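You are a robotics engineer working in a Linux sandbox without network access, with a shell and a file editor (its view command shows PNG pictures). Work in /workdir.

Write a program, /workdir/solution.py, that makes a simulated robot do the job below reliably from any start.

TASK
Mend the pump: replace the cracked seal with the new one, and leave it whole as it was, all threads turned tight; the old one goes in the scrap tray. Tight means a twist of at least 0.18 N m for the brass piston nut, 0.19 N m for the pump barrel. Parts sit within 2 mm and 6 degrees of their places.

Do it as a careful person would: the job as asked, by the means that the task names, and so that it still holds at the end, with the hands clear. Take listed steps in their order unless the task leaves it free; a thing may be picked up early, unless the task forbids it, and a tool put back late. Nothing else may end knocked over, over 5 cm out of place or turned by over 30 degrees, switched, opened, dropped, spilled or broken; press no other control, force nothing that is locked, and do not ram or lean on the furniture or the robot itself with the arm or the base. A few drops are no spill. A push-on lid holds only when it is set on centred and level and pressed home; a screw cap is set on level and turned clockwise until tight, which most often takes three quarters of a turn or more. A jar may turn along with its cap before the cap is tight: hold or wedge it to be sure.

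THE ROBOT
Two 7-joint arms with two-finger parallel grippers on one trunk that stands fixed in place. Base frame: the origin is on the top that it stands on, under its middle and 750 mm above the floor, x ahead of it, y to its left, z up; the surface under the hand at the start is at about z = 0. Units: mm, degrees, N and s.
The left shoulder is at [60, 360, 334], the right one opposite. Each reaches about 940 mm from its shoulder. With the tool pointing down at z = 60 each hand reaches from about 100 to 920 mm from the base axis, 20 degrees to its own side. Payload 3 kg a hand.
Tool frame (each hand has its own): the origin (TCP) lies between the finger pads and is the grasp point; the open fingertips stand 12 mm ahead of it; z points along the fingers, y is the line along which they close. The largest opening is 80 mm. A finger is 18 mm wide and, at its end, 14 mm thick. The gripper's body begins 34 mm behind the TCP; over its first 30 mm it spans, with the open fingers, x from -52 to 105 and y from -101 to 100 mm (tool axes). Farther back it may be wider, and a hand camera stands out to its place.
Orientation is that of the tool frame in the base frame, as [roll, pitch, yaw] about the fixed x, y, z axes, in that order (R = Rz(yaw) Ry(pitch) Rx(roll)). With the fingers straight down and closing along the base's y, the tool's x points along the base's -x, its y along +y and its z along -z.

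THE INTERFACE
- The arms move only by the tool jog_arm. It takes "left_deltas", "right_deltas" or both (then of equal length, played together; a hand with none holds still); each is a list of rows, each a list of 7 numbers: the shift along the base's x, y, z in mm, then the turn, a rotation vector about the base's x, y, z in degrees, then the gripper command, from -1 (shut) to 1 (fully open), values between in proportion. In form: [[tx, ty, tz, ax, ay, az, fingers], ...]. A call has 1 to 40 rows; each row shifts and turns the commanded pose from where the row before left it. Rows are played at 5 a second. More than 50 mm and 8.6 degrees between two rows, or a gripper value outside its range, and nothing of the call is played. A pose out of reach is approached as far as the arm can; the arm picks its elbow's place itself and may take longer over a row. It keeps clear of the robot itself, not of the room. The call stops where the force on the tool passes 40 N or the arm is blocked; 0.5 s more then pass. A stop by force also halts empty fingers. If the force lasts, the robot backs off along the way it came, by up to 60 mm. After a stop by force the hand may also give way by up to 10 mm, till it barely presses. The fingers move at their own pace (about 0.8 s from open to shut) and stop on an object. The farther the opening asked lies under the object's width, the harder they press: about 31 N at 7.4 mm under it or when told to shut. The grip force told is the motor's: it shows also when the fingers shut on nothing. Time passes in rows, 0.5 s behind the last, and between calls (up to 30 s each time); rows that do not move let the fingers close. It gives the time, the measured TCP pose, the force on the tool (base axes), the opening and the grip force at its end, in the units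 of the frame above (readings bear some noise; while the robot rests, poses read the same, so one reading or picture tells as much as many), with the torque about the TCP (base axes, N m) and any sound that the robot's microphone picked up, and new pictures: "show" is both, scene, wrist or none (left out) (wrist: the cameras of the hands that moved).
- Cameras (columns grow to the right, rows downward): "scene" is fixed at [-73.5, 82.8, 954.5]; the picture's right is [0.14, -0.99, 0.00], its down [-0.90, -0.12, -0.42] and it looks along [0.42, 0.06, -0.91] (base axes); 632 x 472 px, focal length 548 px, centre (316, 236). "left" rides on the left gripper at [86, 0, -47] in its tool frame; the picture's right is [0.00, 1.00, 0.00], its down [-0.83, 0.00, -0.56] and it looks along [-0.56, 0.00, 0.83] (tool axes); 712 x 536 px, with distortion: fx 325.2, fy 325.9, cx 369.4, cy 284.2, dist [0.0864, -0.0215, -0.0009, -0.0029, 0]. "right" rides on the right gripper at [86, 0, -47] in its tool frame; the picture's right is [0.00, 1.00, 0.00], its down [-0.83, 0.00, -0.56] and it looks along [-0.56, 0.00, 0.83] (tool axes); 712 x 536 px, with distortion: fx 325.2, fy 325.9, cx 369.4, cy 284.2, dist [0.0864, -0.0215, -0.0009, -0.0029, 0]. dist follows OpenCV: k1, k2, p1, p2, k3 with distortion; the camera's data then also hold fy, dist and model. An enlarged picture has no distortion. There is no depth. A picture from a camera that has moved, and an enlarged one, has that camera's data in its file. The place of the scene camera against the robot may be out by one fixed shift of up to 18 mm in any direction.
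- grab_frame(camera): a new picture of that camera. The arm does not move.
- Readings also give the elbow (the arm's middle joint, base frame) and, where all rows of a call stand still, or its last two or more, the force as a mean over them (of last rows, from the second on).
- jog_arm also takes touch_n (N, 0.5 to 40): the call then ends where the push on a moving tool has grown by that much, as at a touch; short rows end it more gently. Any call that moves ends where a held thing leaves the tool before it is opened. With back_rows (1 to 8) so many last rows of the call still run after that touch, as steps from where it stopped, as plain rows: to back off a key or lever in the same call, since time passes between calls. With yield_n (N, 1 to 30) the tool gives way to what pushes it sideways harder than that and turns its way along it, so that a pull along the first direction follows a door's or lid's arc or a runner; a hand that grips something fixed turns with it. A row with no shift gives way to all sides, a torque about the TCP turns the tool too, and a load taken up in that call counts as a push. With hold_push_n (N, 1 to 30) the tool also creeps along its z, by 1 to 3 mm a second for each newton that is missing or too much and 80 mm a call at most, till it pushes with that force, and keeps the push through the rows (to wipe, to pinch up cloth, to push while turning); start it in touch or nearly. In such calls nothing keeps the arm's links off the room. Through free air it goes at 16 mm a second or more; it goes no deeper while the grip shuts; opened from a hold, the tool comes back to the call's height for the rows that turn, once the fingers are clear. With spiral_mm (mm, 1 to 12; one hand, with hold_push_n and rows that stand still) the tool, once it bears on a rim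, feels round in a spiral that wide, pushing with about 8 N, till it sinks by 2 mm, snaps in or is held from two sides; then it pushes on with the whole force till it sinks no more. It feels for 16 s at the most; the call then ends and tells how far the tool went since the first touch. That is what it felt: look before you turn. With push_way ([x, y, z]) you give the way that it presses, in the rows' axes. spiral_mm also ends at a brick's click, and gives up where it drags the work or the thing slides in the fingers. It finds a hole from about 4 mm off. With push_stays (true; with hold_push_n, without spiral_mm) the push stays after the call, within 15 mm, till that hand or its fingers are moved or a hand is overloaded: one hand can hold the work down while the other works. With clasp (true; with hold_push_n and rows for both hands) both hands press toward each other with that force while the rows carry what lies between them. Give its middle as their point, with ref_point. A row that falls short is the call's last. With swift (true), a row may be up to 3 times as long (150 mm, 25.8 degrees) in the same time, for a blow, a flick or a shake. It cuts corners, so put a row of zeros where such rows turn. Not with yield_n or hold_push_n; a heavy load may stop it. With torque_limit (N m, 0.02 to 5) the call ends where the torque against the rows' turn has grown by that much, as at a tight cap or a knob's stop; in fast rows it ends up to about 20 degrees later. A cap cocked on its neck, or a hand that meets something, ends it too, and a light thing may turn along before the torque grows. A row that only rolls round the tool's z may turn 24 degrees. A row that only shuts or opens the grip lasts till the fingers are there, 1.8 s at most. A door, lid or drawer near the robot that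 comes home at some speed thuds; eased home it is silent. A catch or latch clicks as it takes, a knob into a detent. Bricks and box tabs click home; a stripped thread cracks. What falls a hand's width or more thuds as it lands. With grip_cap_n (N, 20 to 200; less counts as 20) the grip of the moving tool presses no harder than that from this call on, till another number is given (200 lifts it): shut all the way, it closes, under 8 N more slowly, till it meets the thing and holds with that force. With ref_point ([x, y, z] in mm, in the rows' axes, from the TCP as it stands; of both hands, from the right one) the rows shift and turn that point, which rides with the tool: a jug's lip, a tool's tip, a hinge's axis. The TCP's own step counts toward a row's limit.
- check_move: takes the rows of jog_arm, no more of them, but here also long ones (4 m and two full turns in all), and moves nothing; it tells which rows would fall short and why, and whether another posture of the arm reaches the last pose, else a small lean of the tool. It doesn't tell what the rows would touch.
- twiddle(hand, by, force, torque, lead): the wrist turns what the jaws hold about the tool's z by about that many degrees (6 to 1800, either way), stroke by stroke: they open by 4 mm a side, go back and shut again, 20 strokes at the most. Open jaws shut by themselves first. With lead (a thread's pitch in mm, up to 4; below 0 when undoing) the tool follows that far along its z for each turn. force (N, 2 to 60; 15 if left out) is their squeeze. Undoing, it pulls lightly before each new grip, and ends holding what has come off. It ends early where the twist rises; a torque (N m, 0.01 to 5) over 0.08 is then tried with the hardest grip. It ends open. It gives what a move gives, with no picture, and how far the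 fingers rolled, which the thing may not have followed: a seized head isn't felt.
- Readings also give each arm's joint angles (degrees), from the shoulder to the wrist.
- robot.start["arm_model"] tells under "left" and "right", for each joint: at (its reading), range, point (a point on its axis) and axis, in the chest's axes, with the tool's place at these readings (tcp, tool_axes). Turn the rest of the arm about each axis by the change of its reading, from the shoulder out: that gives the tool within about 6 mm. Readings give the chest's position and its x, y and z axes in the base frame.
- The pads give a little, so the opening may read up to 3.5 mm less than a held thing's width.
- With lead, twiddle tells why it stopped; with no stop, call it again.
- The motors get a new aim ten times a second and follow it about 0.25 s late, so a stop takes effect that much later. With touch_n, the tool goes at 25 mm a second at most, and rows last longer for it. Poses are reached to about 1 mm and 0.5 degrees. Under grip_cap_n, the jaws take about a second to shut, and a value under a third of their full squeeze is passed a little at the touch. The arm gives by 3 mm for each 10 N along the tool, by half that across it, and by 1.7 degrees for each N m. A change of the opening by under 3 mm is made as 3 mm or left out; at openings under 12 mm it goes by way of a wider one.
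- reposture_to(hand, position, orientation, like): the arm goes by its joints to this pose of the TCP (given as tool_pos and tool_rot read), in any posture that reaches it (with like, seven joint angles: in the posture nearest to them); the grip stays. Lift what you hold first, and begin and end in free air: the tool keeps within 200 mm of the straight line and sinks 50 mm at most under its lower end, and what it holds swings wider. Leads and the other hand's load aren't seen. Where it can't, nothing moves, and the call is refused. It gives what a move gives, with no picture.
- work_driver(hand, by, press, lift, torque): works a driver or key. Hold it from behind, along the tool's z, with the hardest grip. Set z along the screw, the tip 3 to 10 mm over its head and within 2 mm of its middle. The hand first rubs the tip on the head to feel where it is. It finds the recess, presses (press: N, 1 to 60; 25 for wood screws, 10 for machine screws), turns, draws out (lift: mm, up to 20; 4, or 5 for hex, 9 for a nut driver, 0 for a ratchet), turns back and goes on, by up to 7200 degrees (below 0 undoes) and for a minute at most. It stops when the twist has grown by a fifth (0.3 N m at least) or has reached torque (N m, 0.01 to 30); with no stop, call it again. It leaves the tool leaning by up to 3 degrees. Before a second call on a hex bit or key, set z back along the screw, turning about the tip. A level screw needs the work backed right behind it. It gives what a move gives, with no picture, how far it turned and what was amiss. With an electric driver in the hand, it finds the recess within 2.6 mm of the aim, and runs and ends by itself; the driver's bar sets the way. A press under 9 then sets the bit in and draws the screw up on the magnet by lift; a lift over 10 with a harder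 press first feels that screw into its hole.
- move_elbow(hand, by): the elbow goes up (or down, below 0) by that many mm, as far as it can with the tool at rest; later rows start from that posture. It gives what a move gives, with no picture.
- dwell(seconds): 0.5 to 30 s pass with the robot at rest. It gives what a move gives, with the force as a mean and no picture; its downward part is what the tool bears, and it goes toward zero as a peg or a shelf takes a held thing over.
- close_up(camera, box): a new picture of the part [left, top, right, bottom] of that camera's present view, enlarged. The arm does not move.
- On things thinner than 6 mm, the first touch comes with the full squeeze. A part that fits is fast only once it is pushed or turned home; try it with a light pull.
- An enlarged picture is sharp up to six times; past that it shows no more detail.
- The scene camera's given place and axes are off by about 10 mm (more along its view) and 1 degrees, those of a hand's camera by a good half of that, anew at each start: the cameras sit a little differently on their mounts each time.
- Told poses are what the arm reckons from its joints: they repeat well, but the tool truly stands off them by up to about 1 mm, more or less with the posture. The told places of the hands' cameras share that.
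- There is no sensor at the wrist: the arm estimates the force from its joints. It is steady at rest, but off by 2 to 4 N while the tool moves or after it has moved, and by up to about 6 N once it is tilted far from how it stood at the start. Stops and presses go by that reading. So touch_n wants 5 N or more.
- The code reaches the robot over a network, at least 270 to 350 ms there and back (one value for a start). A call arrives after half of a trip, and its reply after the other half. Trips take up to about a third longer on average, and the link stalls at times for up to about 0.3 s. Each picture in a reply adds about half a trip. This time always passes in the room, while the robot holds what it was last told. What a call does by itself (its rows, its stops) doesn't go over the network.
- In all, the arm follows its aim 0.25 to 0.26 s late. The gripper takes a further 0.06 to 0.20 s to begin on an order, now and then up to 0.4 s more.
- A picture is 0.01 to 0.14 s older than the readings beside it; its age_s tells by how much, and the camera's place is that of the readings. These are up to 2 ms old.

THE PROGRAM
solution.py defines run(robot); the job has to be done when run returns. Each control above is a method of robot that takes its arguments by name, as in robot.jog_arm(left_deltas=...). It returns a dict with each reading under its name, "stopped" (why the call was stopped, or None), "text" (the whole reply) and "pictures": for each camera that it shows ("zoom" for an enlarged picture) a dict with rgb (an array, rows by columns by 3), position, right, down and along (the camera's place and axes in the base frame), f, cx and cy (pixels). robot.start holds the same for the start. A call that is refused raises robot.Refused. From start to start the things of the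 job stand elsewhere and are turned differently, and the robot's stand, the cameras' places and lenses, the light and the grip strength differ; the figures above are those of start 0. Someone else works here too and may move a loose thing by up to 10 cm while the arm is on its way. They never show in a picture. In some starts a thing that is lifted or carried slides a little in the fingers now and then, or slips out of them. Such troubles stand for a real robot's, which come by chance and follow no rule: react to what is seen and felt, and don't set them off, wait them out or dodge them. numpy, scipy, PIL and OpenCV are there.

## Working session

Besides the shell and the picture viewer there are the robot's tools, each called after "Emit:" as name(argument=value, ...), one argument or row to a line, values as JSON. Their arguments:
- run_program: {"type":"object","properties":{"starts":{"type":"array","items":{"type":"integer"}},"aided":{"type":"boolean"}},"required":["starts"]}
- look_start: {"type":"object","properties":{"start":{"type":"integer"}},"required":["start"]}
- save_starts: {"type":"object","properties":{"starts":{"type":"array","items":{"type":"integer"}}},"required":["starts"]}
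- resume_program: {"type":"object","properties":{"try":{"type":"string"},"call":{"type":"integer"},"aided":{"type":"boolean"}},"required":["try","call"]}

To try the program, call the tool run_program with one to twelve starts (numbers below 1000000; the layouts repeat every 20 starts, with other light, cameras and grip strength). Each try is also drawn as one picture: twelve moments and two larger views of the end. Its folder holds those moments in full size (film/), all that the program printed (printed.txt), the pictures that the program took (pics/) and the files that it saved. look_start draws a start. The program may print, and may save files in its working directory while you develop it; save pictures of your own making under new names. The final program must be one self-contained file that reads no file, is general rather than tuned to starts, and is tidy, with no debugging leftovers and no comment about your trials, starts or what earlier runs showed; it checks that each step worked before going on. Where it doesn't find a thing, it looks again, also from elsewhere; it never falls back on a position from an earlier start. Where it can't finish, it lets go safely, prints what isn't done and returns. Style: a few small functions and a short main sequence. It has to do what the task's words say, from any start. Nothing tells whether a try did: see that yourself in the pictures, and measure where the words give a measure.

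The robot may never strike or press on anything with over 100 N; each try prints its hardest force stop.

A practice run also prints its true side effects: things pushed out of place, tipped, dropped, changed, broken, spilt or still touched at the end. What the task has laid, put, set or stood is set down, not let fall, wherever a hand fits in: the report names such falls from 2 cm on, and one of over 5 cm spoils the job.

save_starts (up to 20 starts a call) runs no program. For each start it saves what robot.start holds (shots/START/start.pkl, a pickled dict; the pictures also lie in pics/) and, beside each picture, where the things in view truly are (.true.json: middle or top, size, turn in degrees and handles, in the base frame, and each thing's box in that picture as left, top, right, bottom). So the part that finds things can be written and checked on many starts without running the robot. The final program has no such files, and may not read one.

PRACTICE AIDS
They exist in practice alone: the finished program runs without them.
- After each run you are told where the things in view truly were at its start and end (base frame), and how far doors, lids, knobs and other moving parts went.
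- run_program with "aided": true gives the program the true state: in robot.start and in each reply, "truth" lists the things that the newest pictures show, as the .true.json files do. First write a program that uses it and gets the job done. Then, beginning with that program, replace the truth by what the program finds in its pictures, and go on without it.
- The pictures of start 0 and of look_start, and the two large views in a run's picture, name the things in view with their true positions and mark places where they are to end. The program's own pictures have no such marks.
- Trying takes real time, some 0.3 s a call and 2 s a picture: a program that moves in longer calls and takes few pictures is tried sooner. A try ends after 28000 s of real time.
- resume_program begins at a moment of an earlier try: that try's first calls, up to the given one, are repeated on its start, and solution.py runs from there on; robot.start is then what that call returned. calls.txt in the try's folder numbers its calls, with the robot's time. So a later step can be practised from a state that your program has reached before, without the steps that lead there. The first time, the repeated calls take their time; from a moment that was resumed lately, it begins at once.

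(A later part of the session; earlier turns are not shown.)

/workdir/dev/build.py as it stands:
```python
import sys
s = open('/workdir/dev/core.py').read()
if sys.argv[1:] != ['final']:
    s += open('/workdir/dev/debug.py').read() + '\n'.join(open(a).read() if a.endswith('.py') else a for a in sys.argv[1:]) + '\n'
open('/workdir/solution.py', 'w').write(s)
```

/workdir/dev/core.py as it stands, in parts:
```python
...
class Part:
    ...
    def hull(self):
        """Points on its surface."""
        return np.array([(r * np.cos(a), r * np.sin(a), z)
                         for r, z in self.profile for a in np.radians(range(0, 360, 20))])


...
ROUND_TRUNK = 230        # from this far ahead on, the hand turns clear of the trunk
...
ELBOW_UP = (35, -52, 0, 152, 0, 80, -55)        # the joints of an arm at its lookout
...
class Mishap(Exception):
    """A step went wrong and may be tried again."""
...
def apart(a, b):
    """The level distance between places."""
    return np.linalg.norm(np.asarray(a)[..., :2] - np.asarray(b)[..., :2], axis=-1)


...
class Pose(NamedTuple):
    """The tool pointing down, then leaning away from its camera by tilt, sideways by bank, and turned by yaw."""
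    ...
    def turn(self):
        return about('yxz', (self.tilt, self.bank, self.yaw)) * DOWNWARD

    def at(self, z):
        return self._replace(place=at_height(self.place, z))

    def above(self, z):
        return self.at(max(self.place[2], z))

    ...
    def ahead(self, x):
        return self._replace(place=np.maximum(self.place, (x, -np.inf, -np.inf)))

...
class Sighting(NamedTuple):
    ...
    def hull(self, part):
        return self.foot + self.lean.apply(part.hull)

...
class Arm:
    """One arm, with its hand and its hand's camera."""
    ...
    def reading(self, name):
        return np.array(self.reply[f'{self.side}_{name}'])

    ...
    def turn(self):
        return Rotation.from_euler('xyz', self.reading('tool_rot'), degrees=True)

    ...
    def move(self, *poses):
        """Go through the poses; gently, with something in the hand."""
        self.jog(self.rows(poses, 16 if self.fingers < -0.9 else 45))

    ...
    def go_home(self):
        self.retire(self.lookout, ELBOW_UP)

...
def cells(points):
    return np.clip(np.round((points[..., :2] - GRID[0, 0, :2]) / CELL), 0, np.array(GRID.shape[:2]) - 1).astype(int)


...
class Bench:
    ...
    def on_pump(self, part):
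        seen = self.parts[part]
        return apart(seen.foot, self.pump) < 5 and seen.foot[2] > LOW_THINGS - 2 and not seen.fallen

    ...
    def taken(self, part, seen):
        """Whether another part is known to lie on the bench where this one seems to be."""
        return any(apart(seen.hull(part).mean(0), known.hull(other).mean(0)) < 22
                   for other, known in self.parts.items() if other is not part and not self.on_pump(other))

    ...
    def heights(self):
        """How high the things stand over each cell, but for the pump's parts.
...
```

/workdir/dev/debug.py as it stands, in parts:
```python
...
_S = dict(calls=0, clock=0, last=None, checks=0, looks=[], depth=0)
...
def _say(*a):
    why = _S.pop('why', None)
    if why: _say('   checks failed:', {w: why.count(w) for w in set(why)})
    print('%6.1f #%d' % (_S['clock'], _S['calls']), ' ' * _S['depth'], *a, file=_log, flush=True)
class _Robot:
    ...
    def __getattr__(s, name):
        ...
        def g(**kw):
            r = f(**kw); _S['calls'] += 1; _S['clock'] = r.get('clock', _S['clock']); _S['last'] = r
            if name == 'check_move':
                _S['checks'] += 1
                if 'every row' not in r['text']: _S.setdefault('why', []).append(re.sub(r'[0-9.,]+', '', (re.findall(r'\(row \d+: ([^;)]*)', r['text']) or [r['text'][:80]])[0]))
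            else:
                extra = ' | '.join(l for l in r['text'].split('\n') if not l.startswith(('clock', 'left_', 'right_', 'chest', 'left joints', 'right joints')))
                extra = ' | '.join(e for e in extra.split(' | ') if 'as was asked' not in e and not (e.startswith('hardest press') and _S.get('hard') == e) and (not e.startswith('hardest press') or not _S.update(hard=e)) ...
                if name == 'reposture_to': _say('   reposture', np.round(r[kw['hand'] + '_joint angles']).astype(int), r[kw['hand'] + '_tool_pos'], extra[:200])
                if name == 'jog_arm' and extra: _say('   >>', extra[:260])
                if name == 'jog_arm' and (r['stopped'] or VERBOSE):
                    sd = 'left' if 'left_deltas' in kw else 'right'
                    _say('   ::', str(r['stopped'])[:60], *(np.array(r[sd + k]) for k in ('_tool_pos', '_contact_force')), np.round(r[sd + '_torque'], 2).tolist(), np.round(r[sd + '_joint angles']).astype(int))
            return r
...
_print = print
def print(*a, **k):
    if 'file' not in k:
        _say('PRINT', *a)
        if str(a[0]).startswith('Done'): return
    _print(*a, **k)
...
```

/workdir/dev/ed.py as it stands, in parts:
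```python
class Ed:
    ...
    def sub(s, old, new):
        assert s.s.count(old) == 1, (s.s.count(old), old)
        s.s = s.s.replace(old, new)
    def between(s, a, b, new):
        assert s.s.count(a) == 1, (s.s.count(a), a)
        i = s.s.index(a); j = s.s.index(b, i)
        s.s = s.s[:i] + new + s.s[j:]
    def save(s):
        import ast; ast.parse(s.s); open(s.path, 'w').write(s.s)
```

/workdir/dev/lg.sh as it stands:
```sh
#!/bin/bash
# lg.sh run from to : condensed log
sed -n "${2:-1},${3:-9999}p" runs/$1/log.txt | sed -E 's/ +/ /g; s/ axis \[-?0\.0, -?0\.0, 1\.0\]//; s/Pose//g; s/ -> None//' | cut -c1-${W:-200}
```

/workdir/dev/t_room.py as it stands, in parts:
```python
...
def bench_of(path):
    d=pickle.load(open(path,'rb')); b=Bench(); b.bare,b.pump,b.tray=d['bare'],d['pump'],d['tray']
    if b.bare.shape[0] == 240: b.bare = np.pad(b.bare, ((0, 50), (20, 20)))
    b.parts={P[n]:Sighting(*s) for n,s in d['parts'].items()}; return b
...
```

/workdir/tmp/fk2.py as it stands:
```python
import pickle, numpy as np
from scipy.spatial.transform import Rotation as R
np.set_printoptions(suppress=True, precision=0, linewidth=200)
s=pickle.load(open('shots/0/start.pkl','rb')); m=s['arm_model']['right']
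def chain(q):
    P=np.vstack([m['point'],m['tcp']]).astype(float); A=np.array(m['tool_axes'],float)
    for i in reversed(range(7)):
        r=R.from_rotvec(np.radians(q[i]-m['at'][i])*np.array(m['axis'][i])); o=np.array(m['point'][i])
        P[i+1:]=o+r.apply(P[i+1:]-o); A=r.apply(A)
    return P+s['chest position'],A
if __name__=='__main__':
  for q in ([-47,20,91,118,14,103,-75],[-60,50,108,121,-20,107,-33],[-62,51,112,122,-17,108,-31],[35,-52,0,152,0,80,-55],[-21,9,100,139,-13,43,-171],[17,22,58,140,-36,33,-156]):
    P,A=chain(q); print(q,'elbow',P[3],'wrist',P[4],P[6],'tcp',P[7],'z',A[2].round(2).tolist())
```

```bash
cd /workdir && cat > tmp/null.py <<'E'
import sys; sys.path.insert(0,'tmp'); sys.path.insert(0,'dev')
from fk2 import *
from scipy.optimize import least_squares
from core import Pose
lo,hi=np.array(m['range']).T
def ik(pose,q0,q3=None):
    T=pose.turn.as_matrix().T
    def f(q):
        P,A=chain(q); e=[P[7]-pose.place,200*(A-T).ravel(), 1e-3*(q-q0)]
        if q3 is not None: e.append([q[2]-q3])
        return np.concatenate(e)
    r=least_squares(f,np.clip(q0,lo+1,hi-1),bounds=(lo,hi))
    return r.x if np.abs(r.fun[:12]).max()<1 else None
def line(a,b):
    C=np.array([chain(a+t*(np.array(b)-a))[0] for t in np.linspace(0,1,15)])
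    return C[:,4:,0].max(), C[:,7,2].min(), C[:,4:,1].max()
def postures(pose,n=40):
    rng=np.random.default_rng(0); out=[]
    for _ in range(n):
        q=ik(pose,rng.uniform([-100,-80,-150,60,-90,20,-150],[150,80,150,165,90,150,60]))
        if q is not None and abs(q[4])<120 and chain(q)[0][3,2]>400: out.append(q)
    return sorted(out,key=lambda q:(q[1]>0,q[2]))
if __name__=='__main__':
  UPq=[35,-52,0,152,0,80,-55]; OUT=[35,-70,-42,145,-40,97,-78]
  for name,pose,t in (('lookout',Pose(np.array([290.,-200,400]),90),UPq),('park',Pose(np.array([330.,-520,400]),90),OUT),('far',Pose(np.array([290.,200,400]),90),UPq),('far2',Pose(np.array([260.,200,350]),120),UPq)):
    print(name)
    top=ik(pose,np.array([65,10,0,100,0,80,-30.]),0); print(' top',top)
    for q in postures(pose,30): print('  ',q,'elbow',chain(q)[0][3],'-> x,zmin,ymax',np.array(line(q,t)), np.array(line(q,top)) if top is not None else '')
E
python3 tmp/null.py
```

```text
lookout
 top [ 35. -52.  -0. 152.  -0.  80. -55.]
   [103. -78. -40. 148. -40. 103.  -8.] elbow [ 178. -637.  460.] -> x,zmin,ymax [ 291.  400. -198.] [ 290.  400. -200.]
   [ 89. -69. -36. 150. -33.  94. -18.] elbow [ 106. -631.  511.] -> x,zmin,ymax [ 291.  400. -198.] [ 290.  400. -200.]
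   [ 81. -64. -31. 150. -28.  89. -24.] elbow [  62. -616.  537.] -> x,zmin,ymax [ 291.  400. -198.] [ 290.  400. -200.]
   [ 74. -60. -27. 151. -23.  87. -29.] elbow [  29. -599.  555.] -> x,zmin,ymax [ 291.  400. -198.] [ 290.  400. -200.]
   [ 56. -55. -16. 152. -13.  82. -41.] elbow [ -39. -549.  581.] -> x,zmin,ymax [ 291.  400. -198.] [ 290.  400. -200.]
   [ 51. -54. -12. 152. -10.  81. -44.] elbow [ -56. -533.  586.] -> x,zmin,ymax [ 291.  400. -198.] [ 290.  400. -200.]
   [ 51. -54. -12. 152. -10.  81. -45.] elbow [ -57. -532.  586.] -> x,zmin,ymax [ 291.  400. -198.] [ 290.  400. -200.]
   [ 49. -53. -10. 152.  -8.  81. -46.] elbow [ -65. -523.  588.] -> x,zmin,ymax [ 291.  400. -198.] [ 290.  400. -200.]
   [ 47. -53.  -9. 152.  -7.  81. -47.] elbow [ -70. -518.  589.] -> x,zmin,ymax [ 291.  400. -198.] [ 290.  400. -200.]
   [ 45. -53.  -7. 152.  -6.  80. -49.] elbow [ -77. -510.  590.] -> x,zmin,ymax [ 291.  400. -198.] [ 290.  400. -200.]
   [ 42. -53.  -5. 152.  -4.  80. -51.] elbow [ -85. -500.  591.] -> x,zmin,ymax [ 291.  400. -198.] [ 290.  400. -200.]
   [ 35. -52.   0. 152.   0.  80. -55.] elbow [-104. -474.  592.] -> x,zmin,ymax [ 291.  400. -198.] [ 290.  400. -200.]
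   [ 35. -52.   0. 152.   0.  80. -55.] elbow [-105. -474.  592.] -> x,zmin,ymax [ 291.  400. -198.] [ 290.  400. -200.]
   [ 32. -52.   2. 152.   2.  80. -57.] elbow [-111. -465.  592.] -> x,zmin,ymax [ 291.  400. -198.] [ 290.  400. -200.]
   [ 27. -53.   6. 152.   5.  80. -60.] elbow [-123. -445.  591.] -> x,zmin,ymax [ 291.  400. -198.] [ 290.  400. -200.]
   [ 16. -54.  14. 152.  12.  82. -68.] elbow [-148. -397.  583.] -> x,zmin,ymax [ 291.  400. -198.] [ 290.  400. -200.]
   [ -7. -62.  29. 151.  25.  88. -83.] elbow [-177. -291.  548.] -> x,zmin,ymax [ 291.  400. -198.] [ 290.  400. -200.]
   [-10. -63.  31. 151.  27.  89. -85.] elbow [-179. -276.  541.] -> x,zmin,ymax [ 291.  400. -198.] [ 290.  400. -200.]
   [-13. -65.  32. 150.  29.  90. -88.] elbow [-179. -259.  532.] -> x,zmin,ymax [ 291.  400. -198.] [ 290.  400. -200.]
   [ 159.   69. -144.  150.   33.   94.  -93.] elbow [-177. -220.  509.] -> x,zmin,ymax [ 373.  158. -174.] [ 373.  158. -175.]
   [ 151.   75. -141.  149.   38.  100.  -99.] elbow [-168. -176.  479.] -> x,zmin,ymax [ 383.  159. -179.] [ 383.  159. -180.]
   [-74.  81. 139. 148. -42. 105.  -5.] elbow [ 195. -635.  447.] -> x,zmin,ymax [318. 161. -84.] [317. 161. -85.]
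   [-95.  66. 146. 150. -30.  92. -21.] elbow [  84. -624.  525.] -> x,zmin,ymax [ 328.  157. -121.] [ 327.  157. -122.]
   [-102.   62.  150.  151.  -26.   88.  -26.] elbow [  47. -609.  545.] -> x,zmin,ymax [ 330.  157. -128.] [ 329.  156. -129.]
   [-113.   58.  157.  151.  -19.   84.  -34.] elbow [   1. -581.  567.] -> x,zmin,ymax [ 334.  156. -137.] [ 333.  156. -138.]
park
 top [ -31.  -45.   -0.  149.   -0.   77. -121.]
   [ 48. -82. -45. 143. -47. 108. -68.] elbow [ -98. -626.  438.] -> x,zmin,ymax [ 330.  400. -518.] [ 330.  400. -462.]
   [ 31. -66. -41. 145. -37.  94. -81.] elbow [-139. -543.  517.] -> x,zmin,ymax [ 330.  400. -518.] [ 330.  400. -472.]
   [ 23. -61. -38. 146. -32.  89. -87.] elbow [-145. -501.  546.] -> x,zmin,ymax [ 330.  400. -518.] [ 330.  400. -474.]
   [ 22. -60. -37. 146. -31.  88. -88.] elbow [-145. -494.  550.] -> x,zmin,ymax [ 330.  400. -518.] [ 330.  400. -474.]
   [ 18. -58. -35. 147. -29.  87. -90.] elbow [-146. -478.  559.] -> x,zmin,ymax [ 330.  400. -518.] [ 330.  400. -475.]
   [ 18. -58. -35. 147. -29.  86. -90.] elbow [-146. -478.  559.] -> x,zmin,ymax [ 330.  400. -518.] [ 330.  400. -475.]
   [   0.  -50.  -23.  148.  -18.   80. -102.] elbow [-133. -393.  595.] -> x,zmin,ymax [ 330.  400. -501.] [ 330.  400. -475.]
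   [  -2.  -49.  -22.  148.  -17.   80. -103.] elbow [-131. -385.  598.] -> x,zmin,ymax [ 330.  400. -499.] [ 330.  400. -475.]
   [ -37.  -46.    5.  149.    4.   77. -124.] elbow [ -70. -254.  614.] -> x,zmin,ymax [ 330.  400. -462.] [ 330.  400. -470.]
   [ -39.  -46.    7.  149.    5.   77. -126.] elbow [ -64. -245.  613.] -> x,zmin,ymax [ 330.  400. -459.] [ 330.  400. -468.]
   [ -42.  -46.    9.  149.    7.   77. -127.] elbow [ -58. -236.  612.] -> x,zmin,ymax [ 330.  400. -456.] [ 330.  400. -467.]
   [ -47.  -47.   13.  148.   10.   78. -130.] elbow [ -45. -219.  609.] -> x,zmin,ymax [ 330.  400. -449.] [ 330.  400. -463.]
   [ 127.   48. -163.  148.   13.   78. -134.] elbow [ -30. -201.  605.] -> x,zmin,ymax [ 400.  169. -440.] [ 370.  158. -459.]
   [ 122.   49. -159.  148.   16.   79. -137.] elbow [ -15. -185.  600.] -> x,zmin,ymax [ 399.  173. -441.] [ 369.  159. -456.]
   [ 114.   51. -154.  148.   21.   81. -142.] elbow [  10. -162.  589.] -> x,zmin,ymax [ 396.  179. -444.] [ 368.  159. -451.]
   [ 100.   58. -144.  147.   30.   87. -152.] elbow [  68. -121.  556.] -> x,zmin,ymax [ 392.  192. -443.] [ 363.  158. -443.]
   [-137.   77.  135.  144.  -45.  103.  -72.] elbow [-115. -604.  464.] -> x,zmin,ymax [ 436.  168. -379.] [ 417.  156. -424.]
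   [-149.   67.  139.  145.  -38.   94.  -81.] elbow [-139. -546.  515.] -> x,zmin,ymax [ 427.  172. -388.] [ 402.  157. -443.]
far
 top [ 68.   8.   0.  98.  -0.  74. -22.]
   [-45. -50.  84.  95.  50.  91. -53.] elbow [ -47. -134.  544.] -> x,zmin,ymax [295. 400. 200.] [305. 400. 200.]
   [-52. -19. 110.  98.  18.  76. -35.] elbow [  39. -210.  623.] -> x,zmin,ymax [335. 378. 200.] [298. 400. 200.]
   [-52. -18. 112.  98.  18.  76. -34.] elbow [  42. -211.  624.] -> x,zmin,ymax [336. 375. 200.] [298. 400. 200.]
   [-93.  -9. 159.  98.   3.  74. -24.] elbow [  96. -239.  635.] -> x,zmin,ymax [359. 275. 200.] [296. 400. 200.]
   [134.  52. -97.  95.  51.  93. -54.] elbow [ -50. -130.  538.] -> x,zmin,ymax [435. 285. 200.] [359. 262. 200.]
   [135.  35. -86.  96.  35.  82. -45.] elbow [ -14. -172.  590.] -> x,zmin,ymax [405. 320. 200.] [324. 313. 203.]
   [125.  17. -65.  98.  16.  75. -33.] elbow [  49. -215.  627.] -> x,zmin,ymax [376. 376. 200.] [298. 373. 204.]
   [122.  15. -61.  98.  13.  75. -31.] elbow [  57. -220.  629.] -> x,zmin,ymax [373. 384. 200.] [296. 379. 203.]
   [110.  11. -46.  98.   8.  74. -28.] elbow [  76. -229.  633.] -> x,zmin,ymax [362. 399. 200.] [292. 391. 202.]
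   [104.  10. -40.  98.   7.  74. -27.] elbow [  82. -232.  634.] -> x,zmin,ymax [358. 400. 200.] [291. 394. 201.]
   [ 88.   9. -22.  98.   3.  74. -25.] elbow [  95. -238.  635.] -> x,zmin,ymax [346. 400. 200.] [290. 398. 200.]
   [ 76.   8.  -9.  98.   1.  74. -23.] elbow [ 103. -241.  635.] -> x,zmin,ymax [339. 400. 200.] [290. 400. 200.]
   [ 72.   8.  -4.  98.   1.  74. -23.] elbow [ 105. -243.  635.] -> x,zmin,ymax [337. 400. 200.] [290. 400. 200.]
   [ 72.   8.  -4.  98.   1.  74. -23.] elbow [ 105. -243.  635.] -> x,zmin,ymax [337. 400. 200.] [290. 400. 200.]
   [ 52.   8.  17.  98.  -2.  74. -21.] elbow [ 117. -248.  635.] -> x,zmin,ymax [333. 400. 200.] [290. 399. 200.]
   [ 49.   9.  20.  98.  -3.  74. -20.] elbow [ 120. -248.  635.] -> x,zmin,ymax [333. 400. 200.] [290. 399. 200.]
   [ 46.   9.  23.  98.  -4.  74. -20.] elbow [ 122. -249.  635.] -> x,zmin,ymax [333. 400. 200.] [290. 398. 201.]
   [ 42.   9.  27.  98.  -4.  74. -19.] elbow [ 124. -250.  635.] -> x,zmin,ymax [333. 400. 200.] [290. 397. 201.]
   [ 35.  10.  35.  98.  -6.  74. -18.] elbow [ 131. -252.  634.] -> x,zmin,ymax [334. 400. 200.] [290. 395. 201.]
   [ 34.  10.  36.  98.  -6.  74. -18.] elbow [ 131. -253.  634.] -> x,zmin,ymax [334. 400. 200.] [290. 395. 201.]
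   [  4.  22.  74.  97. -22.  77.  -8.] elbow [ 195. -271.  618.] -> x,zmin,ymax [338. 355. 200.] [290. 354. 214.]
   [  1.  30.  82.  97. -30.  80.  -2.] elbow [ 227. -276.  602.] -> x,zmin,ymax [337. 332. 200.] [290. 328. 221.]
   [ -0.  36.  87.  96. -36.  83.   1.] elbow [ 248. -278.  588.] -> x,zmin,ymax [335. 318. 200.] [291. 310. 225.]
   [ -0.  40.  89.  96. -40.  85.   3.] elbow [ 263. -278.  576.] -> x,zmin,ymax [334. 309. 200.] [295. 297. 229.]
   [  2.  54.  98.  94. -53.  94.  10.] elbow [ 306. -272.  530.] -> x,zmin,ymax [326. 281. 202.] [305. 256. 238.]
far2
 top [ 70.   7.   0. 107.  -0.  66. -50.]
   [-39. -44.  90. 104.  45.  81. -79.] elbow [ -59. -158.  562.] -> x,zmin,ymax [295. 350. 200.] [272. 350. 200.]
   [-39. -35.  95. 105.  36.  75. -73.] elbow [ -32. -179.  590.] -> x,zmin,ymax [305. 350. 200.] [269. 350. 200.]
   [-49. -16. 114. 106.  16.  68. -61.] elbow [  39. -219.  628.] -> x,zmin,ymax [332. 328. 200.] [266. 350. 200.]
   [-51. -16. 116. 106.  15.  68. -60.] elbow [  42. -221.  629.] -> x,zmin,ymax [333. 326. 200.] [266. 350. 200.]
   [-51. -15. 116. 106.  15.  68. -60.] elbow [  43. -221.  629.] -> x,zmin,ymax [334. 324. 200.] [266. 350. 200.]
   [-92.  -8. 162. 107.   3.  66. -51.] elbow [  91. -241.  637.] -> x,zmin,ymax [354. 237. 200.] [265. 350. 200.]
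   [135.  20. -72. 106.  20.  69. -64.] elbow [  22. -211.  622.] -> x,zmin,ymax [358. 321. 200.] [270. 310. 203.]
   [127.  15. -62. 106.  14.  67. -59.] elbow [  47. -223.  630.] -> x,zmin,ymax [351. 340. 200.] [265. 328. 202.]
   [122.  13. -56. 106.  11.  67. -57.] elbow [  57. -228.  633.] -> x,zmin,ymax [348. 347. 200.] [263. 335. 202.]
   [111.  10. -43. 106.   7.  67. -55.] elbow [  72. -234.  635.] -> x,zmin,ymax [342. 350. 200.] [261. 343. 201.]
   [111.  10. -43. 106.   7.  67. -55.] elbow [  72. -234.  635.] -> x,zmin,ymax [342. 350. 200.] [261. 343. 201.]
   [106.   9. -37. 106.   6.  66. -54.] elbow [  77. -236.  636.] -> x,zmin,ymax [339. 350. 200.] [261. 345. 201.]
   [ 87.   8. -17. 106.   2.  66. -51.] elbow [  91. -241.  637.] -> x,zmin,ymax [331. 350. 200.] [260. 349. 200.]
   [ 76.   7.  -6. 107.   1.  66. -50.] elbow [  98. -244.  637.] -> x,zmin,ymax [326. 350. 200.] [260. 350. 200.]
   [ 72.   7.  -1. 107.   0.  66. -50.] elbow [ 100. -245.  637.] -> x,zmin,ymax [325. 350. 200.] [260. 350. 200.]
   [ 72.   7.  -1. 107.   0.  66. -50.] elbow [ 100. -245.  637.] -> x,zmin,ymax [325. 350. 200.] [260. 350. 200.]
   [ 49.   8.  23. 106.  -3.  66. -47.] elbow [ 114. -250.  637.] -> x,zmin,ymax [326. 350. 200.] [260. 348. 200.]
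   [ 46.   8.  26. 106.  -4.  66. -47.] elbow [ 117. -250.  636.] -> x,zmin,ymax [327. 350. 200.] [260. 348. 200.]
   [ 42.   8.  30. 106.  -5.  66. -47.] elbow [ 119. -251.  636.] -> x,zmin,ymax [327. 350. 200.] [260. 347. 201.]
   [ 34.   9.  38. 106.  -6.  66. -45.] elbow [ 126. -253.  636.] -> x,zmin,ymax [328. 350. 200.] [260. 345. 201.]
   [ 34.   9.  38. 106.  -6.  66. -45.] elbow [ 126. -253.  636.] -> x,zmin,ymax [328. 350. 200.] [260. 345. 201.]
   [ 14.  14.  61. 106. -13.  67. -40.] elbow [ 155. -262.  631.] -> x,zmin,ymax [333. 341. 200.] [260. 329. 204.]
   [  3.  24.  76. 106. -25.  70. -33.] elbow [ 201. -272.  615.] -> x,zmin,ymax [337. 310. 200.] [260. 298. 210.]
   [ -1.  39.  88. 104. -40.  78. -23.] elbow [ 262. -279.  578.] -> x,zmin,ymax [336. 272. 200.] [270. 249. 218.]
   [  2.  60.  99. 102. -59.  92. -13.] elbow [ 326. -271.  501.] -> x,zmin,ymax [325. 234. 200.] [285. 188. 225.]
```

```bash
cd /workdir && W=200 dev/lg.sh 038_start152 | grep "fit" | sed -n 1,40p; python3 - <<'E'
import sys; sys.path.insert(0,'dev')
from t_room import *
import pickle
E
sed -n 1,30p dev/t_room.py
```

```text
 226.7 #5 fit barrel guess [154.8 110.5 30. ] Seen([148.5 107.2 23.9] q0.24) err [-141.5 19.2 51.9] tilt 90 yaw -171.0
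 226.7 #6 fit barrel guess [154.8 110.5 35.5] Seen([148.5 106.4 23.7] q0.25) err [-141.5 18.4 51.7] tilt 90 yaw -171.0
 226.7 #8 fit barrel guess [262.6 79.3 0. ] Seen([270.2 86.5 0. ] q0.17) err [-19.8 -1.5 28. ] tilt 90 yaw -171.0
 226.7 #8 fit barrel guess [241.4 77.9 25.5] Seen([298.1 33.8 25.5] axis [-0.16, 0.99, 0.0] q0.85) err [-0.3 -0.9 -0.5] tilt 90 yaw -171.0
 226.7 #8 fit barrel guess [281.2 140.5 25.5] Seen([283.6 127.9 25.5] axis [0.15, -0.99, -0.0] q0.63) err [ 1.4 -13.5 -0.5] tilt 90 yaw -171.0
 314.8 #38 fit barrel guess [298.1 33.8 25.5] Seen([280.3 26.8 25.5] axis [-0.05, 1.0, 0.0] q0.10) err [ 12.5 -45.3 -0.5] tilt 90 yaw -171.0
 314.8 #40 fit barrel guess [355.3 30.2 0. ] Seen([367.3 25.4 0. ] q0.21) err [ 102.3 -100.6 28. ] tilt 90 yaw -171.0
 314.8 #40 fit barrel guess [323.7 23.4 25.5] Seen([386.3 86.8 25.5] axis [-0.09, -1.0, 0.0] q0.57) err [116.6 -93. -0.5] tilt 90 yaw -171.0
 314.8 #40 fit barrel guess [377. -20.8 25.5] Seen([378.2 -6.4 25.5] axis [0.09, 1.0, -0.0] q0.66) err [117.8 -78.6 -0.5] tilt 90 yaw -171.0
 382.6 #63 fit barrel guess [378.2 -6.4 25.5] Seen([381.4 -6.4 25.5] axis [0.07, 1.0, -0.0] q0.19) err [120.4 -78.5 -0.5] tilt 90 yaw -171.0
 382.6 #64 fit barrel guess [154.8 110.5 35.5] Seen([160.4 106.9 35.7] q0.19) err [-104.6 -19.1 63.7] tilt 90 yaw -171.0
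 382.6 #66 fit barrel guess [283.5 107.2 0. ] Seen([295.9 108.4 0. ] q0.19) err [ 30.9 -17.6 28. ] tilt 90 yaw -171.0
 382.6 #66 fit barrel guess [213. 124.3 25.5] Seen([275.3 74.6 25.5] axis [-0.15, 0.99, 0.0] q0.98) err [ 2.5 2.1 -0.5] tilt 90 yaw -171.0
 382.6 #66 fit barrel guess [259.6 181.5 25.5] Seen([261.5 167.7 25.5] axis [0.15, -0.99, -0.0] q0.72) err [ 4.5 -11.7 -0.5] tilt 90 yaw -171.0
 470.5 #94 fit barrel guess [275.3 74.6 25.5] Seen([278.4 85.3 25.5] axis [-0.16, 0.99, 0.0] q0.29) err [ 4.6 -34.4 0.5] tilt 90 yaw -171.0
 470.5 #95 fit barrel guess [154.8 110.5 35.5] Seen([153.3 110.5 26.8] q0.37) err [-111.7 -62.5 55.8] tilt 90 yaw -171.0
 470.5 #97 fit barrel guess [270.5 141.8 0. ] Seen([279.5 149.3 0. ] q0.19) err [ 14.5 -23.7 29. ] tilt 90 yaw -171.0
 470.5 #97 fit barrel guess [212.4 142.1 25.5] Seen([278.5 85.5 25.5] axis [-0.16, 0.99, 0.0] q0.29) err [ 4.6 -34.2 0.5] tilt 90 yaw -171.0
 470.5 #97 fit barrel guess [260.8 192. 25.5] Seen([263.3 177.4 25.5] axis [0.16, -0.99, -0.0] q0.23) err [ 6.9 -48.9 0.5] tilt 90 yaw -171.0
 470.5 #98 fit barrel guess [366.2 15.3 0. ] Seen([376.1 27.6 0. ] q0.08) err [ 111.1 -145.4 29. ] tilt 90 yaw -171.0
 470.5 #98 fit barrel guess [326.4 -8.6 25.5] Seen([383.8 55. 25.5] axis [-0.05, -1.0, 0.0] q0.51) err [ 116.4 -171.9 0.5] tilt 90 yaw -171.0
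 470.5 #98 fit barrel guess [378.9 -52.9 25.5] Seen([379.5 -38.2 25.5] axis [0.05, 1.0, -0.0] q0.44) err [ 117.2 -157.3 0.5] tilt 90 yaw -171.0
 470.5 #99 fit barrel guess [359.5 26.6 13.5] Seen([374.7 38.7 11.6] axis [-0.0, -0.02, 1.0] q0.10) err [ 109.5 -135.5 40.6] tilt 90 yaw -171.0
 470.5 #99 fit barrel guess [319.7 2.7 39. ] Seen([382.7 55.5 28.1] axis [-0.03, -1.0, -0.03] q0.53) err [ 115.9 -171.4 1.4] tilt 90 yaw -171.0
 470.5 #99 fit barrel guess [379.1 -52.4 24.7] Seen([389.1 -57.5 10.7] axis [0.04, 1.0, 0.03] q0.38) err [ 126.1 -176.6 -12.9] tilt 90 yaw -171.0
 501.5 #102 fit barrel guess [275.3 74.6 25.5] Seen([276.8 91.3 25.5] axis [-0.16, 0.99, 0.0] q0.31) err [ 3.3 -28.3 0.5] tilt 90 yaw -171.0
 501.5 #104 fit barrel guess [255.7 154.9 0. ] Seen([247.3 144.1 0. ] q0.22) err [-17.7 -28.9 29. ] tilt 90 yaw -171.0
 501.5 #104 fit barrel guess [210.8 173.2 25.5] Seen([272.4 119.8 25.5] axis [-0.16, 0.99, 0.0] q0.94) err [-1.4 0.1 0.5] tilt 90 yaw -171.0
 501.5 #104 fit barrel guess [254.9 226.4 25.5] Seen([257.2 212.2 25.5] axis [0.16, -0.99, -0.0] q0.59) err [ 1. -14.1 0.5] tilt 90 yaw -171.0
 524.0 #113 fit barrel guess [272.4 119.8 25.5] Seen([272.8 119.8 25.5] axis [-0.14, 0.99, 0.0] q0.93) err [0. 0.3 0.5] tilt 90 yaw -171.0
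 564.5 #132 fit barrel guess [252.7 216.2 0. ] Seen([261.6 215. 0. ] q0.17) err [15.6 -3. 29. ] tilt 90 yaw -52.0
 564.5 #132 fit barrel guess [199.8 225.8 25.5] Seen([213.9 194.4 25.5] axis [0.79, 0.61, 0.0] q0.69) err [10.8 9.2 0.5] tilt 90 yaw -52.0
 564.5 #132 fit barrel guess [299.7 260. 25.5] Seen([288.8 251.8 25.5] axis [-0.79, -0.61, -0.0] q0.82) err [-0. 0.9 0.5] tilt 90 yaw -52.0
 575.2 #137 fit barrel guess [288.8 251.8 25.5] Seen([288.5 252. 25.5] axis [-0.79, -0.61, -0.0] q0.91) err [-0.3 1.2 0.5] tilt 90 yaw -52.0
 648.9 #201 fit barrel guess [ 340.1 -131.4 127.5] Seen([ 339.6 -120.6 127.9] axis [-0.0, -0.1, 0.99] q0.91) err [-0.5 0.8 0.7] tilt 6 yaw -145.0
import sys, pickle; sys.path.insert(0,'/workdir/dev')
from core import *
np.set_printoptions(suppress=True, precision=0)
P={p.name:p for p in (OLD,NEW,NUT,BARREL)}
def bench_of(path):
    d=pickle.load(open(path,'rb')); b=Bench(); b.bare,b.pump,b.tray=d['bare'],d['pump'],d['tray']
    if b.bare.shape[0] == 240: b.bare = np.pad(b.bare, ((0, 50), (20, 20)))
    b.parts={P[n]:Sighting(*s) for n,s in d['parts'].items()}; return b
def draw(b,name='tmp/a.png',pts=None):
    h=b.heights(); room=b.room()
    im=np.dstack([np.clip(h,0,255),np.where(room[0]==0,120,0),np.where(room[10]==0,255,0)]).astype(np.uint8)
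    if pts is not None:
        r,c=cells(pts).T; im[r,c]=255
    cv2.imwrite(name,cv2.resize(im[::-1,::-1],None,fx=3,fy=3,interpolation=0))
if __name__=='__main__':
    b=bench_of('runs/022_start31/state6.pkl'); s=b.parts[NUT]; room=b.room(s.foot); hp=hand_points(NUT.opening)
    for spin,tilt in [(0, 0), (0, -20), (0, 12),(180, 0), (180, 25), (0, 25), (180, -20), (180, 45), (0, 45)]:
        yaw=140+spin; h,t=fallen_holds(NUT,s,yaw,tilt,0); pose=h.pose(s.foot,yaw)
        pts=pose.place+pose.turn.apply(hp); r,c=cells(pts).T
        g=room[np.clip(pts[:, 2] // LEVEL, 0, len(room) - 1).astype(int), r, c]
        print(spin,tilt,g.min(),[(hp[i].tolist(),pts[i].round().tolist()) for i in np.where(g<=2)[0][:2]])
        if (spin,tilt)==(0,0): draw(b,pts=pts)
```

```bash
cd /workdir && python3 - <<'E'
import sys; sys.path.insert(0,'dev')
from t_room import *
b=bench_of('runs/038_start152/state2.pkl')
h=b.heights()
for p in [(380,47),(355,30),(340,30),(320,30),(300,30),(290,87)]: print(p,h[tuple(cells(np.array(p)))])
E
cat dev/ed.py
```

```text
(380, 47) 107.10000000000001
(355, 30) 50.400000000000006
(340, 30) 27.0
(320, 30) 0.0
(300, 30) 0.0
(290, 87) 0.0
class Ed:
    def __init__(s, path='/workdir/dev/core.py'): s.path = path; s.s = open(path).read()
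    def sub(s, old, new):
        assert s.s.count(old) == 1, (s.s.count(old), old)
        s.s = s.s.replace(old, new)
    def between(s, a, b, new):
        assert s.s.count(a) == 1, (s.s.count(a), a)
        i = s.s.index(a); j = s.s.index(b, i)
        s.s = s.s[:i] + new + s.s[j:]
    def save(s):
        import ast; ast.parse(s.s); open(s.path, 'w').write(s.s)
```

```bash
cd /workdir && cp dev/core.py dev/core_v7.py && python3 - <<'E'
import sys; sys.path.insert(0,'dev')
from ed import Ed
e=Ed()
e.between("ELBOW_UP = ", "SURE = ", '''ELBOW_UP = (60, -56, -18, 152, -16, 83, -39)    # the joints of an arm at its lookout,
ELBOW_OUT = (35, -70, -42, 145, -40, 97, -78)   # parked,
STRETCHED = (75, 8, -8, 98, 1, 74, -23)         # and reaching across to the other one's lookout
''')
e.between("    def retire(self", "    def go_home(self)", '''    def reposture(self, pose, joints):
        with suppress(self.robot.Refused):
            self.reply = self.robot.reposture_to(hand=self.side, position=pose.place.tolist(), like=list(joints),
                                                 orientation=pose.turn.as_euler('xyz', degrees=True).tolist())

    def untwist(self):
        """Stretch out till the upper arm stands upright: there the shoulder can turn round without a wide swing."""
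        across = self.lookout._replace(place=self.lookout.place * (1, -1, 1))
        self.move(across)
        self.reply = self.robot.move_elbow(hand=self.side, by=200)
        self.reposture(across, STRETCHED)
        self.reposture(self.lookout, ELBOW_UP)

    def retire(self, pose, joints):
        """Up, out from the trunk and to the pose, and there into the posture nearest to these joints."""
        up = self.pose.above(170)
        out = up.ahead(ROUND_TRUNK)
        with suppress(Mishap):
            self.move(up, out, out.ahead(300).at(400)._replace(tilt=0), pose)
        if self.pose.place[2] < 300:
            raise Mishap('the hand does not get clear')
        if self.twisted:
            self.untwist()
        self.reposture(pose, joints)

''')
e.between("    def taken(self, part, seen):", "    def tray_patches", '''    def rules_out(self, part, seen):
        """Whether the leaflet, or another part on the bench, is known to be where this one seems to be."""
        middle = seen.hull(part).mean(0)
        others = [known.hull(other).mean(0) for other, known in self.parts.items()
                  if other is not part and not self.on_pump(other)]
        return self.heights()[tuple(cells(middle))] > 80 or any(apart(middle, other) < 22 for other in others)

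''')
e.sub("not self.bench.taken(part, seen)", "not self.bench.rules_out(part, seen)")
e.save()
E
python3 - <<'E'
import sys; sys.path.insert(0,'/workdir/tmp')
import os; os.chdir('/workdir')
from null import *
for pose,q in ((Pose(np.array([290.,-200,400]),90),(60, -56, -18, 152, -16, 83, -39)),(Pose(np.array([290.,200,400]),90),(75, 8, -8, 98, 1, 74, -23))):
    print(ik(pose,np.array(q,float),q[2]))
U=np.array((60, -56, -18, 152, -16, 83, -39.)); O=np.array([33,-68,-42,145,-38,95,-80.]); S=np.array((75, 8, -8, 98, 1, 74, -23.))
print(np.array(line(S,U)),np.array(line(U,O)))
E
```

```text
[ 60. -56. -18. 152. -15.  83. -39.]
[ 75.   8.  -8.  98.   1.  74. -23.]
[333. 400. 199.] [ 350.  400. -201.]
```

```bash
cd /workdir && python3 - <<'E'
import sys; sys.path.insert(0,'dev')
from ed import Ed
e=Ed()
e.between("    def untwist(self", "    def go_home(self)", '''    def rise_to(self, pose):
        """Up, out from the trunk and over everything to the pose, as far as the arm gets."""
        up = self.pose.above(170)
        out = up.ahead(ROUND_TRUNK)
        with suppress(Mishap):
            self.move(up, out, out.ahead(300).at(400)._replace(tilt=0), pose)
        if self.pose.place[2] < 160:
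            raise Mishap('the hand does not get clear')

    def untwist(self):
        """Stretch out till the upper arm stands upright: there the shoulder turns round without a wide swing."""
        across = self.lookout._replace(place=self.lookout.place * (1, -1, 1))
        self.rise_to(across)
        self.reply = self.robot.move_elbow(hand=self.side, by=200)
        self.reposture(across, STRETCHED)
        self.reposture(self.lookout, ELBOW_UP)

    def retire(self, pose, joints):
        """Go to the pose, and there into the posture nearest to these joints."""
        self.rise_to(pose)
        if self.twisted:
            self.untwist()
        self.reposture(pose, joints)

''')
e.save()
e=Ed('/workdir/dev/debug.py')
e.sub("if name == 'reposture_to':", "if name in ('reposture_to', 'move_elbow'):")
e.sub("_say('   reposture', ", "_say('   ' + name, ")
e.sub("if name == 'jog_arm' and extra:", "if 'leant' in r['text']: _print('LEANT', name, _S['calls'], re.findall(r'[^\\n]*leant[^\\n]*', r['text']))\n                if name == 'jog_arm' and extra:")
e.sub("e.startswith('hardest press') and _S.get('hard') == e) and (not e.startswith('hardest press') or not _S.update(hard=e))", "e.startswith('hardest press') and _S.get('hard') == e) and (not e.startswith('hardest press') or not _S.update(hard=e))")
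e.save()
E
cat >> dev/debug.py <<'E'
_untwist = Arm.untwist
def _untwist2(self):
    _say('UNTWIST', self.side, self.pose.place, self.reading('joint angles').round().astype(int)); _untwist(self)
Arm.untwist = _untwist2
E
grep -n "def g\|_S.get('hard')" dev/debug.py | cut -c1-120; python3 dev/build.py "RESUME={210:('036_start152',1,1),206:('037_start145',1,2),350:('037_start153',1,2),649:('036_start141',4,4)}" "STOP_AFTER=True"; sed -n '111p' runs/037_start145/calls.txt; sed -n '199p' runs/037_start153/calls.txt; sed -n '378p' runs/036_start141/calls.txt
```

```text
17:        def g(**kw):
24:                extra = ' | '.join(e for e in extra.split(' | ') if 'as was asked' not in e and not (e.startswith('ha
49:    def g(self, *a, **k):
111 206.0 s jog_arm
199 350.0 s jog_arm
378 649.1 s jog_arm
```

Emit:
resume_program(
  try="036_start152",
  call=119,
  aided=true,
)

```text
start 152: the program ran to its end; ended at 546 s after 140 calls; force stops 2, the hardest at 40 N; side effects: none; picture: runs/039_start152/film.png
truly, at the start (base frame, mm): pump barrel middle [155.0, 110.0, 84.0], turned -90.0 degrees; scrap tray top [199.0, -47.0, 4.0], turned -105.0 degrees; pump leaflet middle [427.0, 189.0, 133.0], turned -95.0 degrees
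truly, at the end (base frame, mm): new seal middle [90.0, 42.0, 7.0], turned -62.0 degrees; brass piston nut middle [155.0, 110.0, 103.0], turned -90.0 degrees; pump barrel middle [340.0, -132.0, 54.0], turned -145.0 degrees; cracked seal middle [155.0, 110.0, 94.0], turned -90.0 degrees; scrap tray top [199.0, -47.0, 4.0], turned -105.0 degrees; bell leaflet middle [439.0, -620.0, 133.0], turned -90.0 degrees; cream gear wheel middle [225.0, -485.0, 5.0], turned -90.0 degrees
Once more: stopped in row 18 (left hand): the force on the tool passed its limit at 40 N (the readings are from after the stop); the commanded pose is now the measured one
Once more: there was no room to take the barrel
clock 546, calls 140, checks 18, step 7
```

Emit:
resume_program(
  try="037_start145",
  call=111,
  aided=true,
)

```text
start 145: the program ran to its end; ended at 715 s after 188 calls; force stops 0; side effects: none; picture: runs/040_start145/film.png
truly, at the start (base frame, mm): new seal middle [195.0, 37.0, 7.0], turned -64.0 degrees; pump barrel middle [255.0, 110.0, 84.0], turned -90.0 degrees; scrap tray top [322.0, -37.0, 4.0], turned 168.0 degrees; pump leaflet middle [527.0, 202.0, 133.0], turned -91.0 degrees; scrap tray middle [322.0, -37.0, 13.0], turned 168.0 degrees
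truly, at the end (base frame, mm): new seal middle [195.0, 37.0, 7.0], turned -64.0 degrees; brass piston nut middle [255.0, 110.0, 103.0], turned -90.0 degrees; pump barrel middle [438.0, -123.0, 54.0], turned 8.0 degrees; cracked seal middle [255.0, 110.0, 94.0], turned -90.0 degrees; scrap tray top [322.0, -37.0, 4.0], turned 168.0 degrees; bell leaflet middle [539.0, -620.0, 133.0], turned -90.0 degrees; cream gear wheel middle [325.0, -485.0, 5.0], turned -90.0 degrees; red thumb lever middle [240.0, -422.0, 8.0], turned -76.0 degrees
Once more: there was no room to take the barrel
Once more: there was no room to take the barrel
Once more: there was no room to take the barrel
Once more: there was no room to take the barrel
Once more: there was no room to take the barrel
clock 715, calls 188, checks 16, step 7
```

Emit:
resume_program(
  try="037_start153",
  call=199,
  aided=true,
)

```text
start 153: the program ran to its end; ended at 847 s after 217 calls; force stops 0; side effects: pump barrel was dropped, not set down; picture: runs/041_start153/film.png
truly, at the start (base frame, mm): new seal middle [167.0, 55.0, 7.0], turned -108.0 degrees; pump barrel middle [255.0, 60.0, 84.0], turned -90.0 degrees; scrap tray top [364.0, -139.0, 4.0], turned -82.0 degrees; pump leaflet middle [412.0, 176.0, 133.0], turned -88.0 degrees; scrap tray middle [364.0, -139.0, 13.0], turned -82.0 degrees
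truly, at the end (base frame, mm): new seal middle [167.0, 55.0, 7.0], turned -108.0 degrees; brass piston nut middle [255.0, 60.0, 103.0], turned -90.0 degrees; pump barrel middle [338.0, -88.0, 25.0], turned -80.0 degrees; cracked seal middle [255.0, 60.0, 94.0], turned -90.0 degrees; scrap tray top [368.0, -171.0, 4.0], turned -80.0 degrees; scrap tray middle [368.0, -171.0, 13.0], turned -80.0 degrees; pump leaflet middle [413.0, 181.0, 133.0], turned -88.0 degrees; red thumb lever middle [240.0, -472.0, 8.0], turned -76.0 degrees; cream gear wheel middle [325.0, -535.0, 5.0], turned -90.0 degrees
Once more: there was no room to take the barrel
Once more: there was no room to take the barrel
Once more: the barrel is not where it was
Once more: the barrel is not where it was
Once more: the barrel is not where it was
Once more: the barrel is not where it was
Once more: the barrel is not where it was
Once more: the barrel is not where it was
Once more: the barrel is not where it was
Once more: the barrel is not where it was
Once more: the barrel is not where it was
Once more: the barrel is not where it was
Gave up: it failed time and again. Not done: take off the barrel; take off the nut; lay the cracked seal in the tray; put on the new seal; screw on the nut; screw on the barrel
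clock 846, calls 217, checks 34, step 2
```

Emit:
resume_program(
  try="036_start141",
  call=378,
  aided=true,
)

```text
start 141: the program ran to its end; ended at 794 s after 78 calls; force stops 0; side effects: none; picture: runs/042_start141/film.png
truly, at the start (base frame, mm): new seal middle [257.0, 28.0, 7.0], turned -112.0 degrees; pump barrel middle [355.0, 110.0, 84.0], turned -90.0 degrees; scrap tray top [380.0, -99.0, 4.0], turned -96.0 degrees; pump leaflet middle [563.0, 35.0, 133.0], turned -90.0 degrees; scrap tray middle [380.0, -99.0, 13.0], turned -96.0 degrees
truly, at the end (base frame, mm): new seal middle [355.0, 111.0, 94.0], turned -81.0 degrees; brass piston nut middle [282.0, -60.0, 13.0], turned 57.0 degrees; pump barrel middle [202.0, 62.0, 54.0], turned 107.0 degrees; cracked seal middle [385.0, -95.0, 11.0], turned 173.0 degrees; scrap tray top [380.0, -99.0, 4.0], turned -96.0 degrees; red thumb lever middle [340.0, -422.0, 8.0], turned -76.0 degrees; cream gear wheel middle [425.0, -485.0, 5.0], turned -90.0 degrees; bell leaflet middle [639.0, -620.0, 133.0], turned -90.0 degrees
Once more: there was no room to take the new seal
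clock 794, calls 78, checks 15, step 7
```

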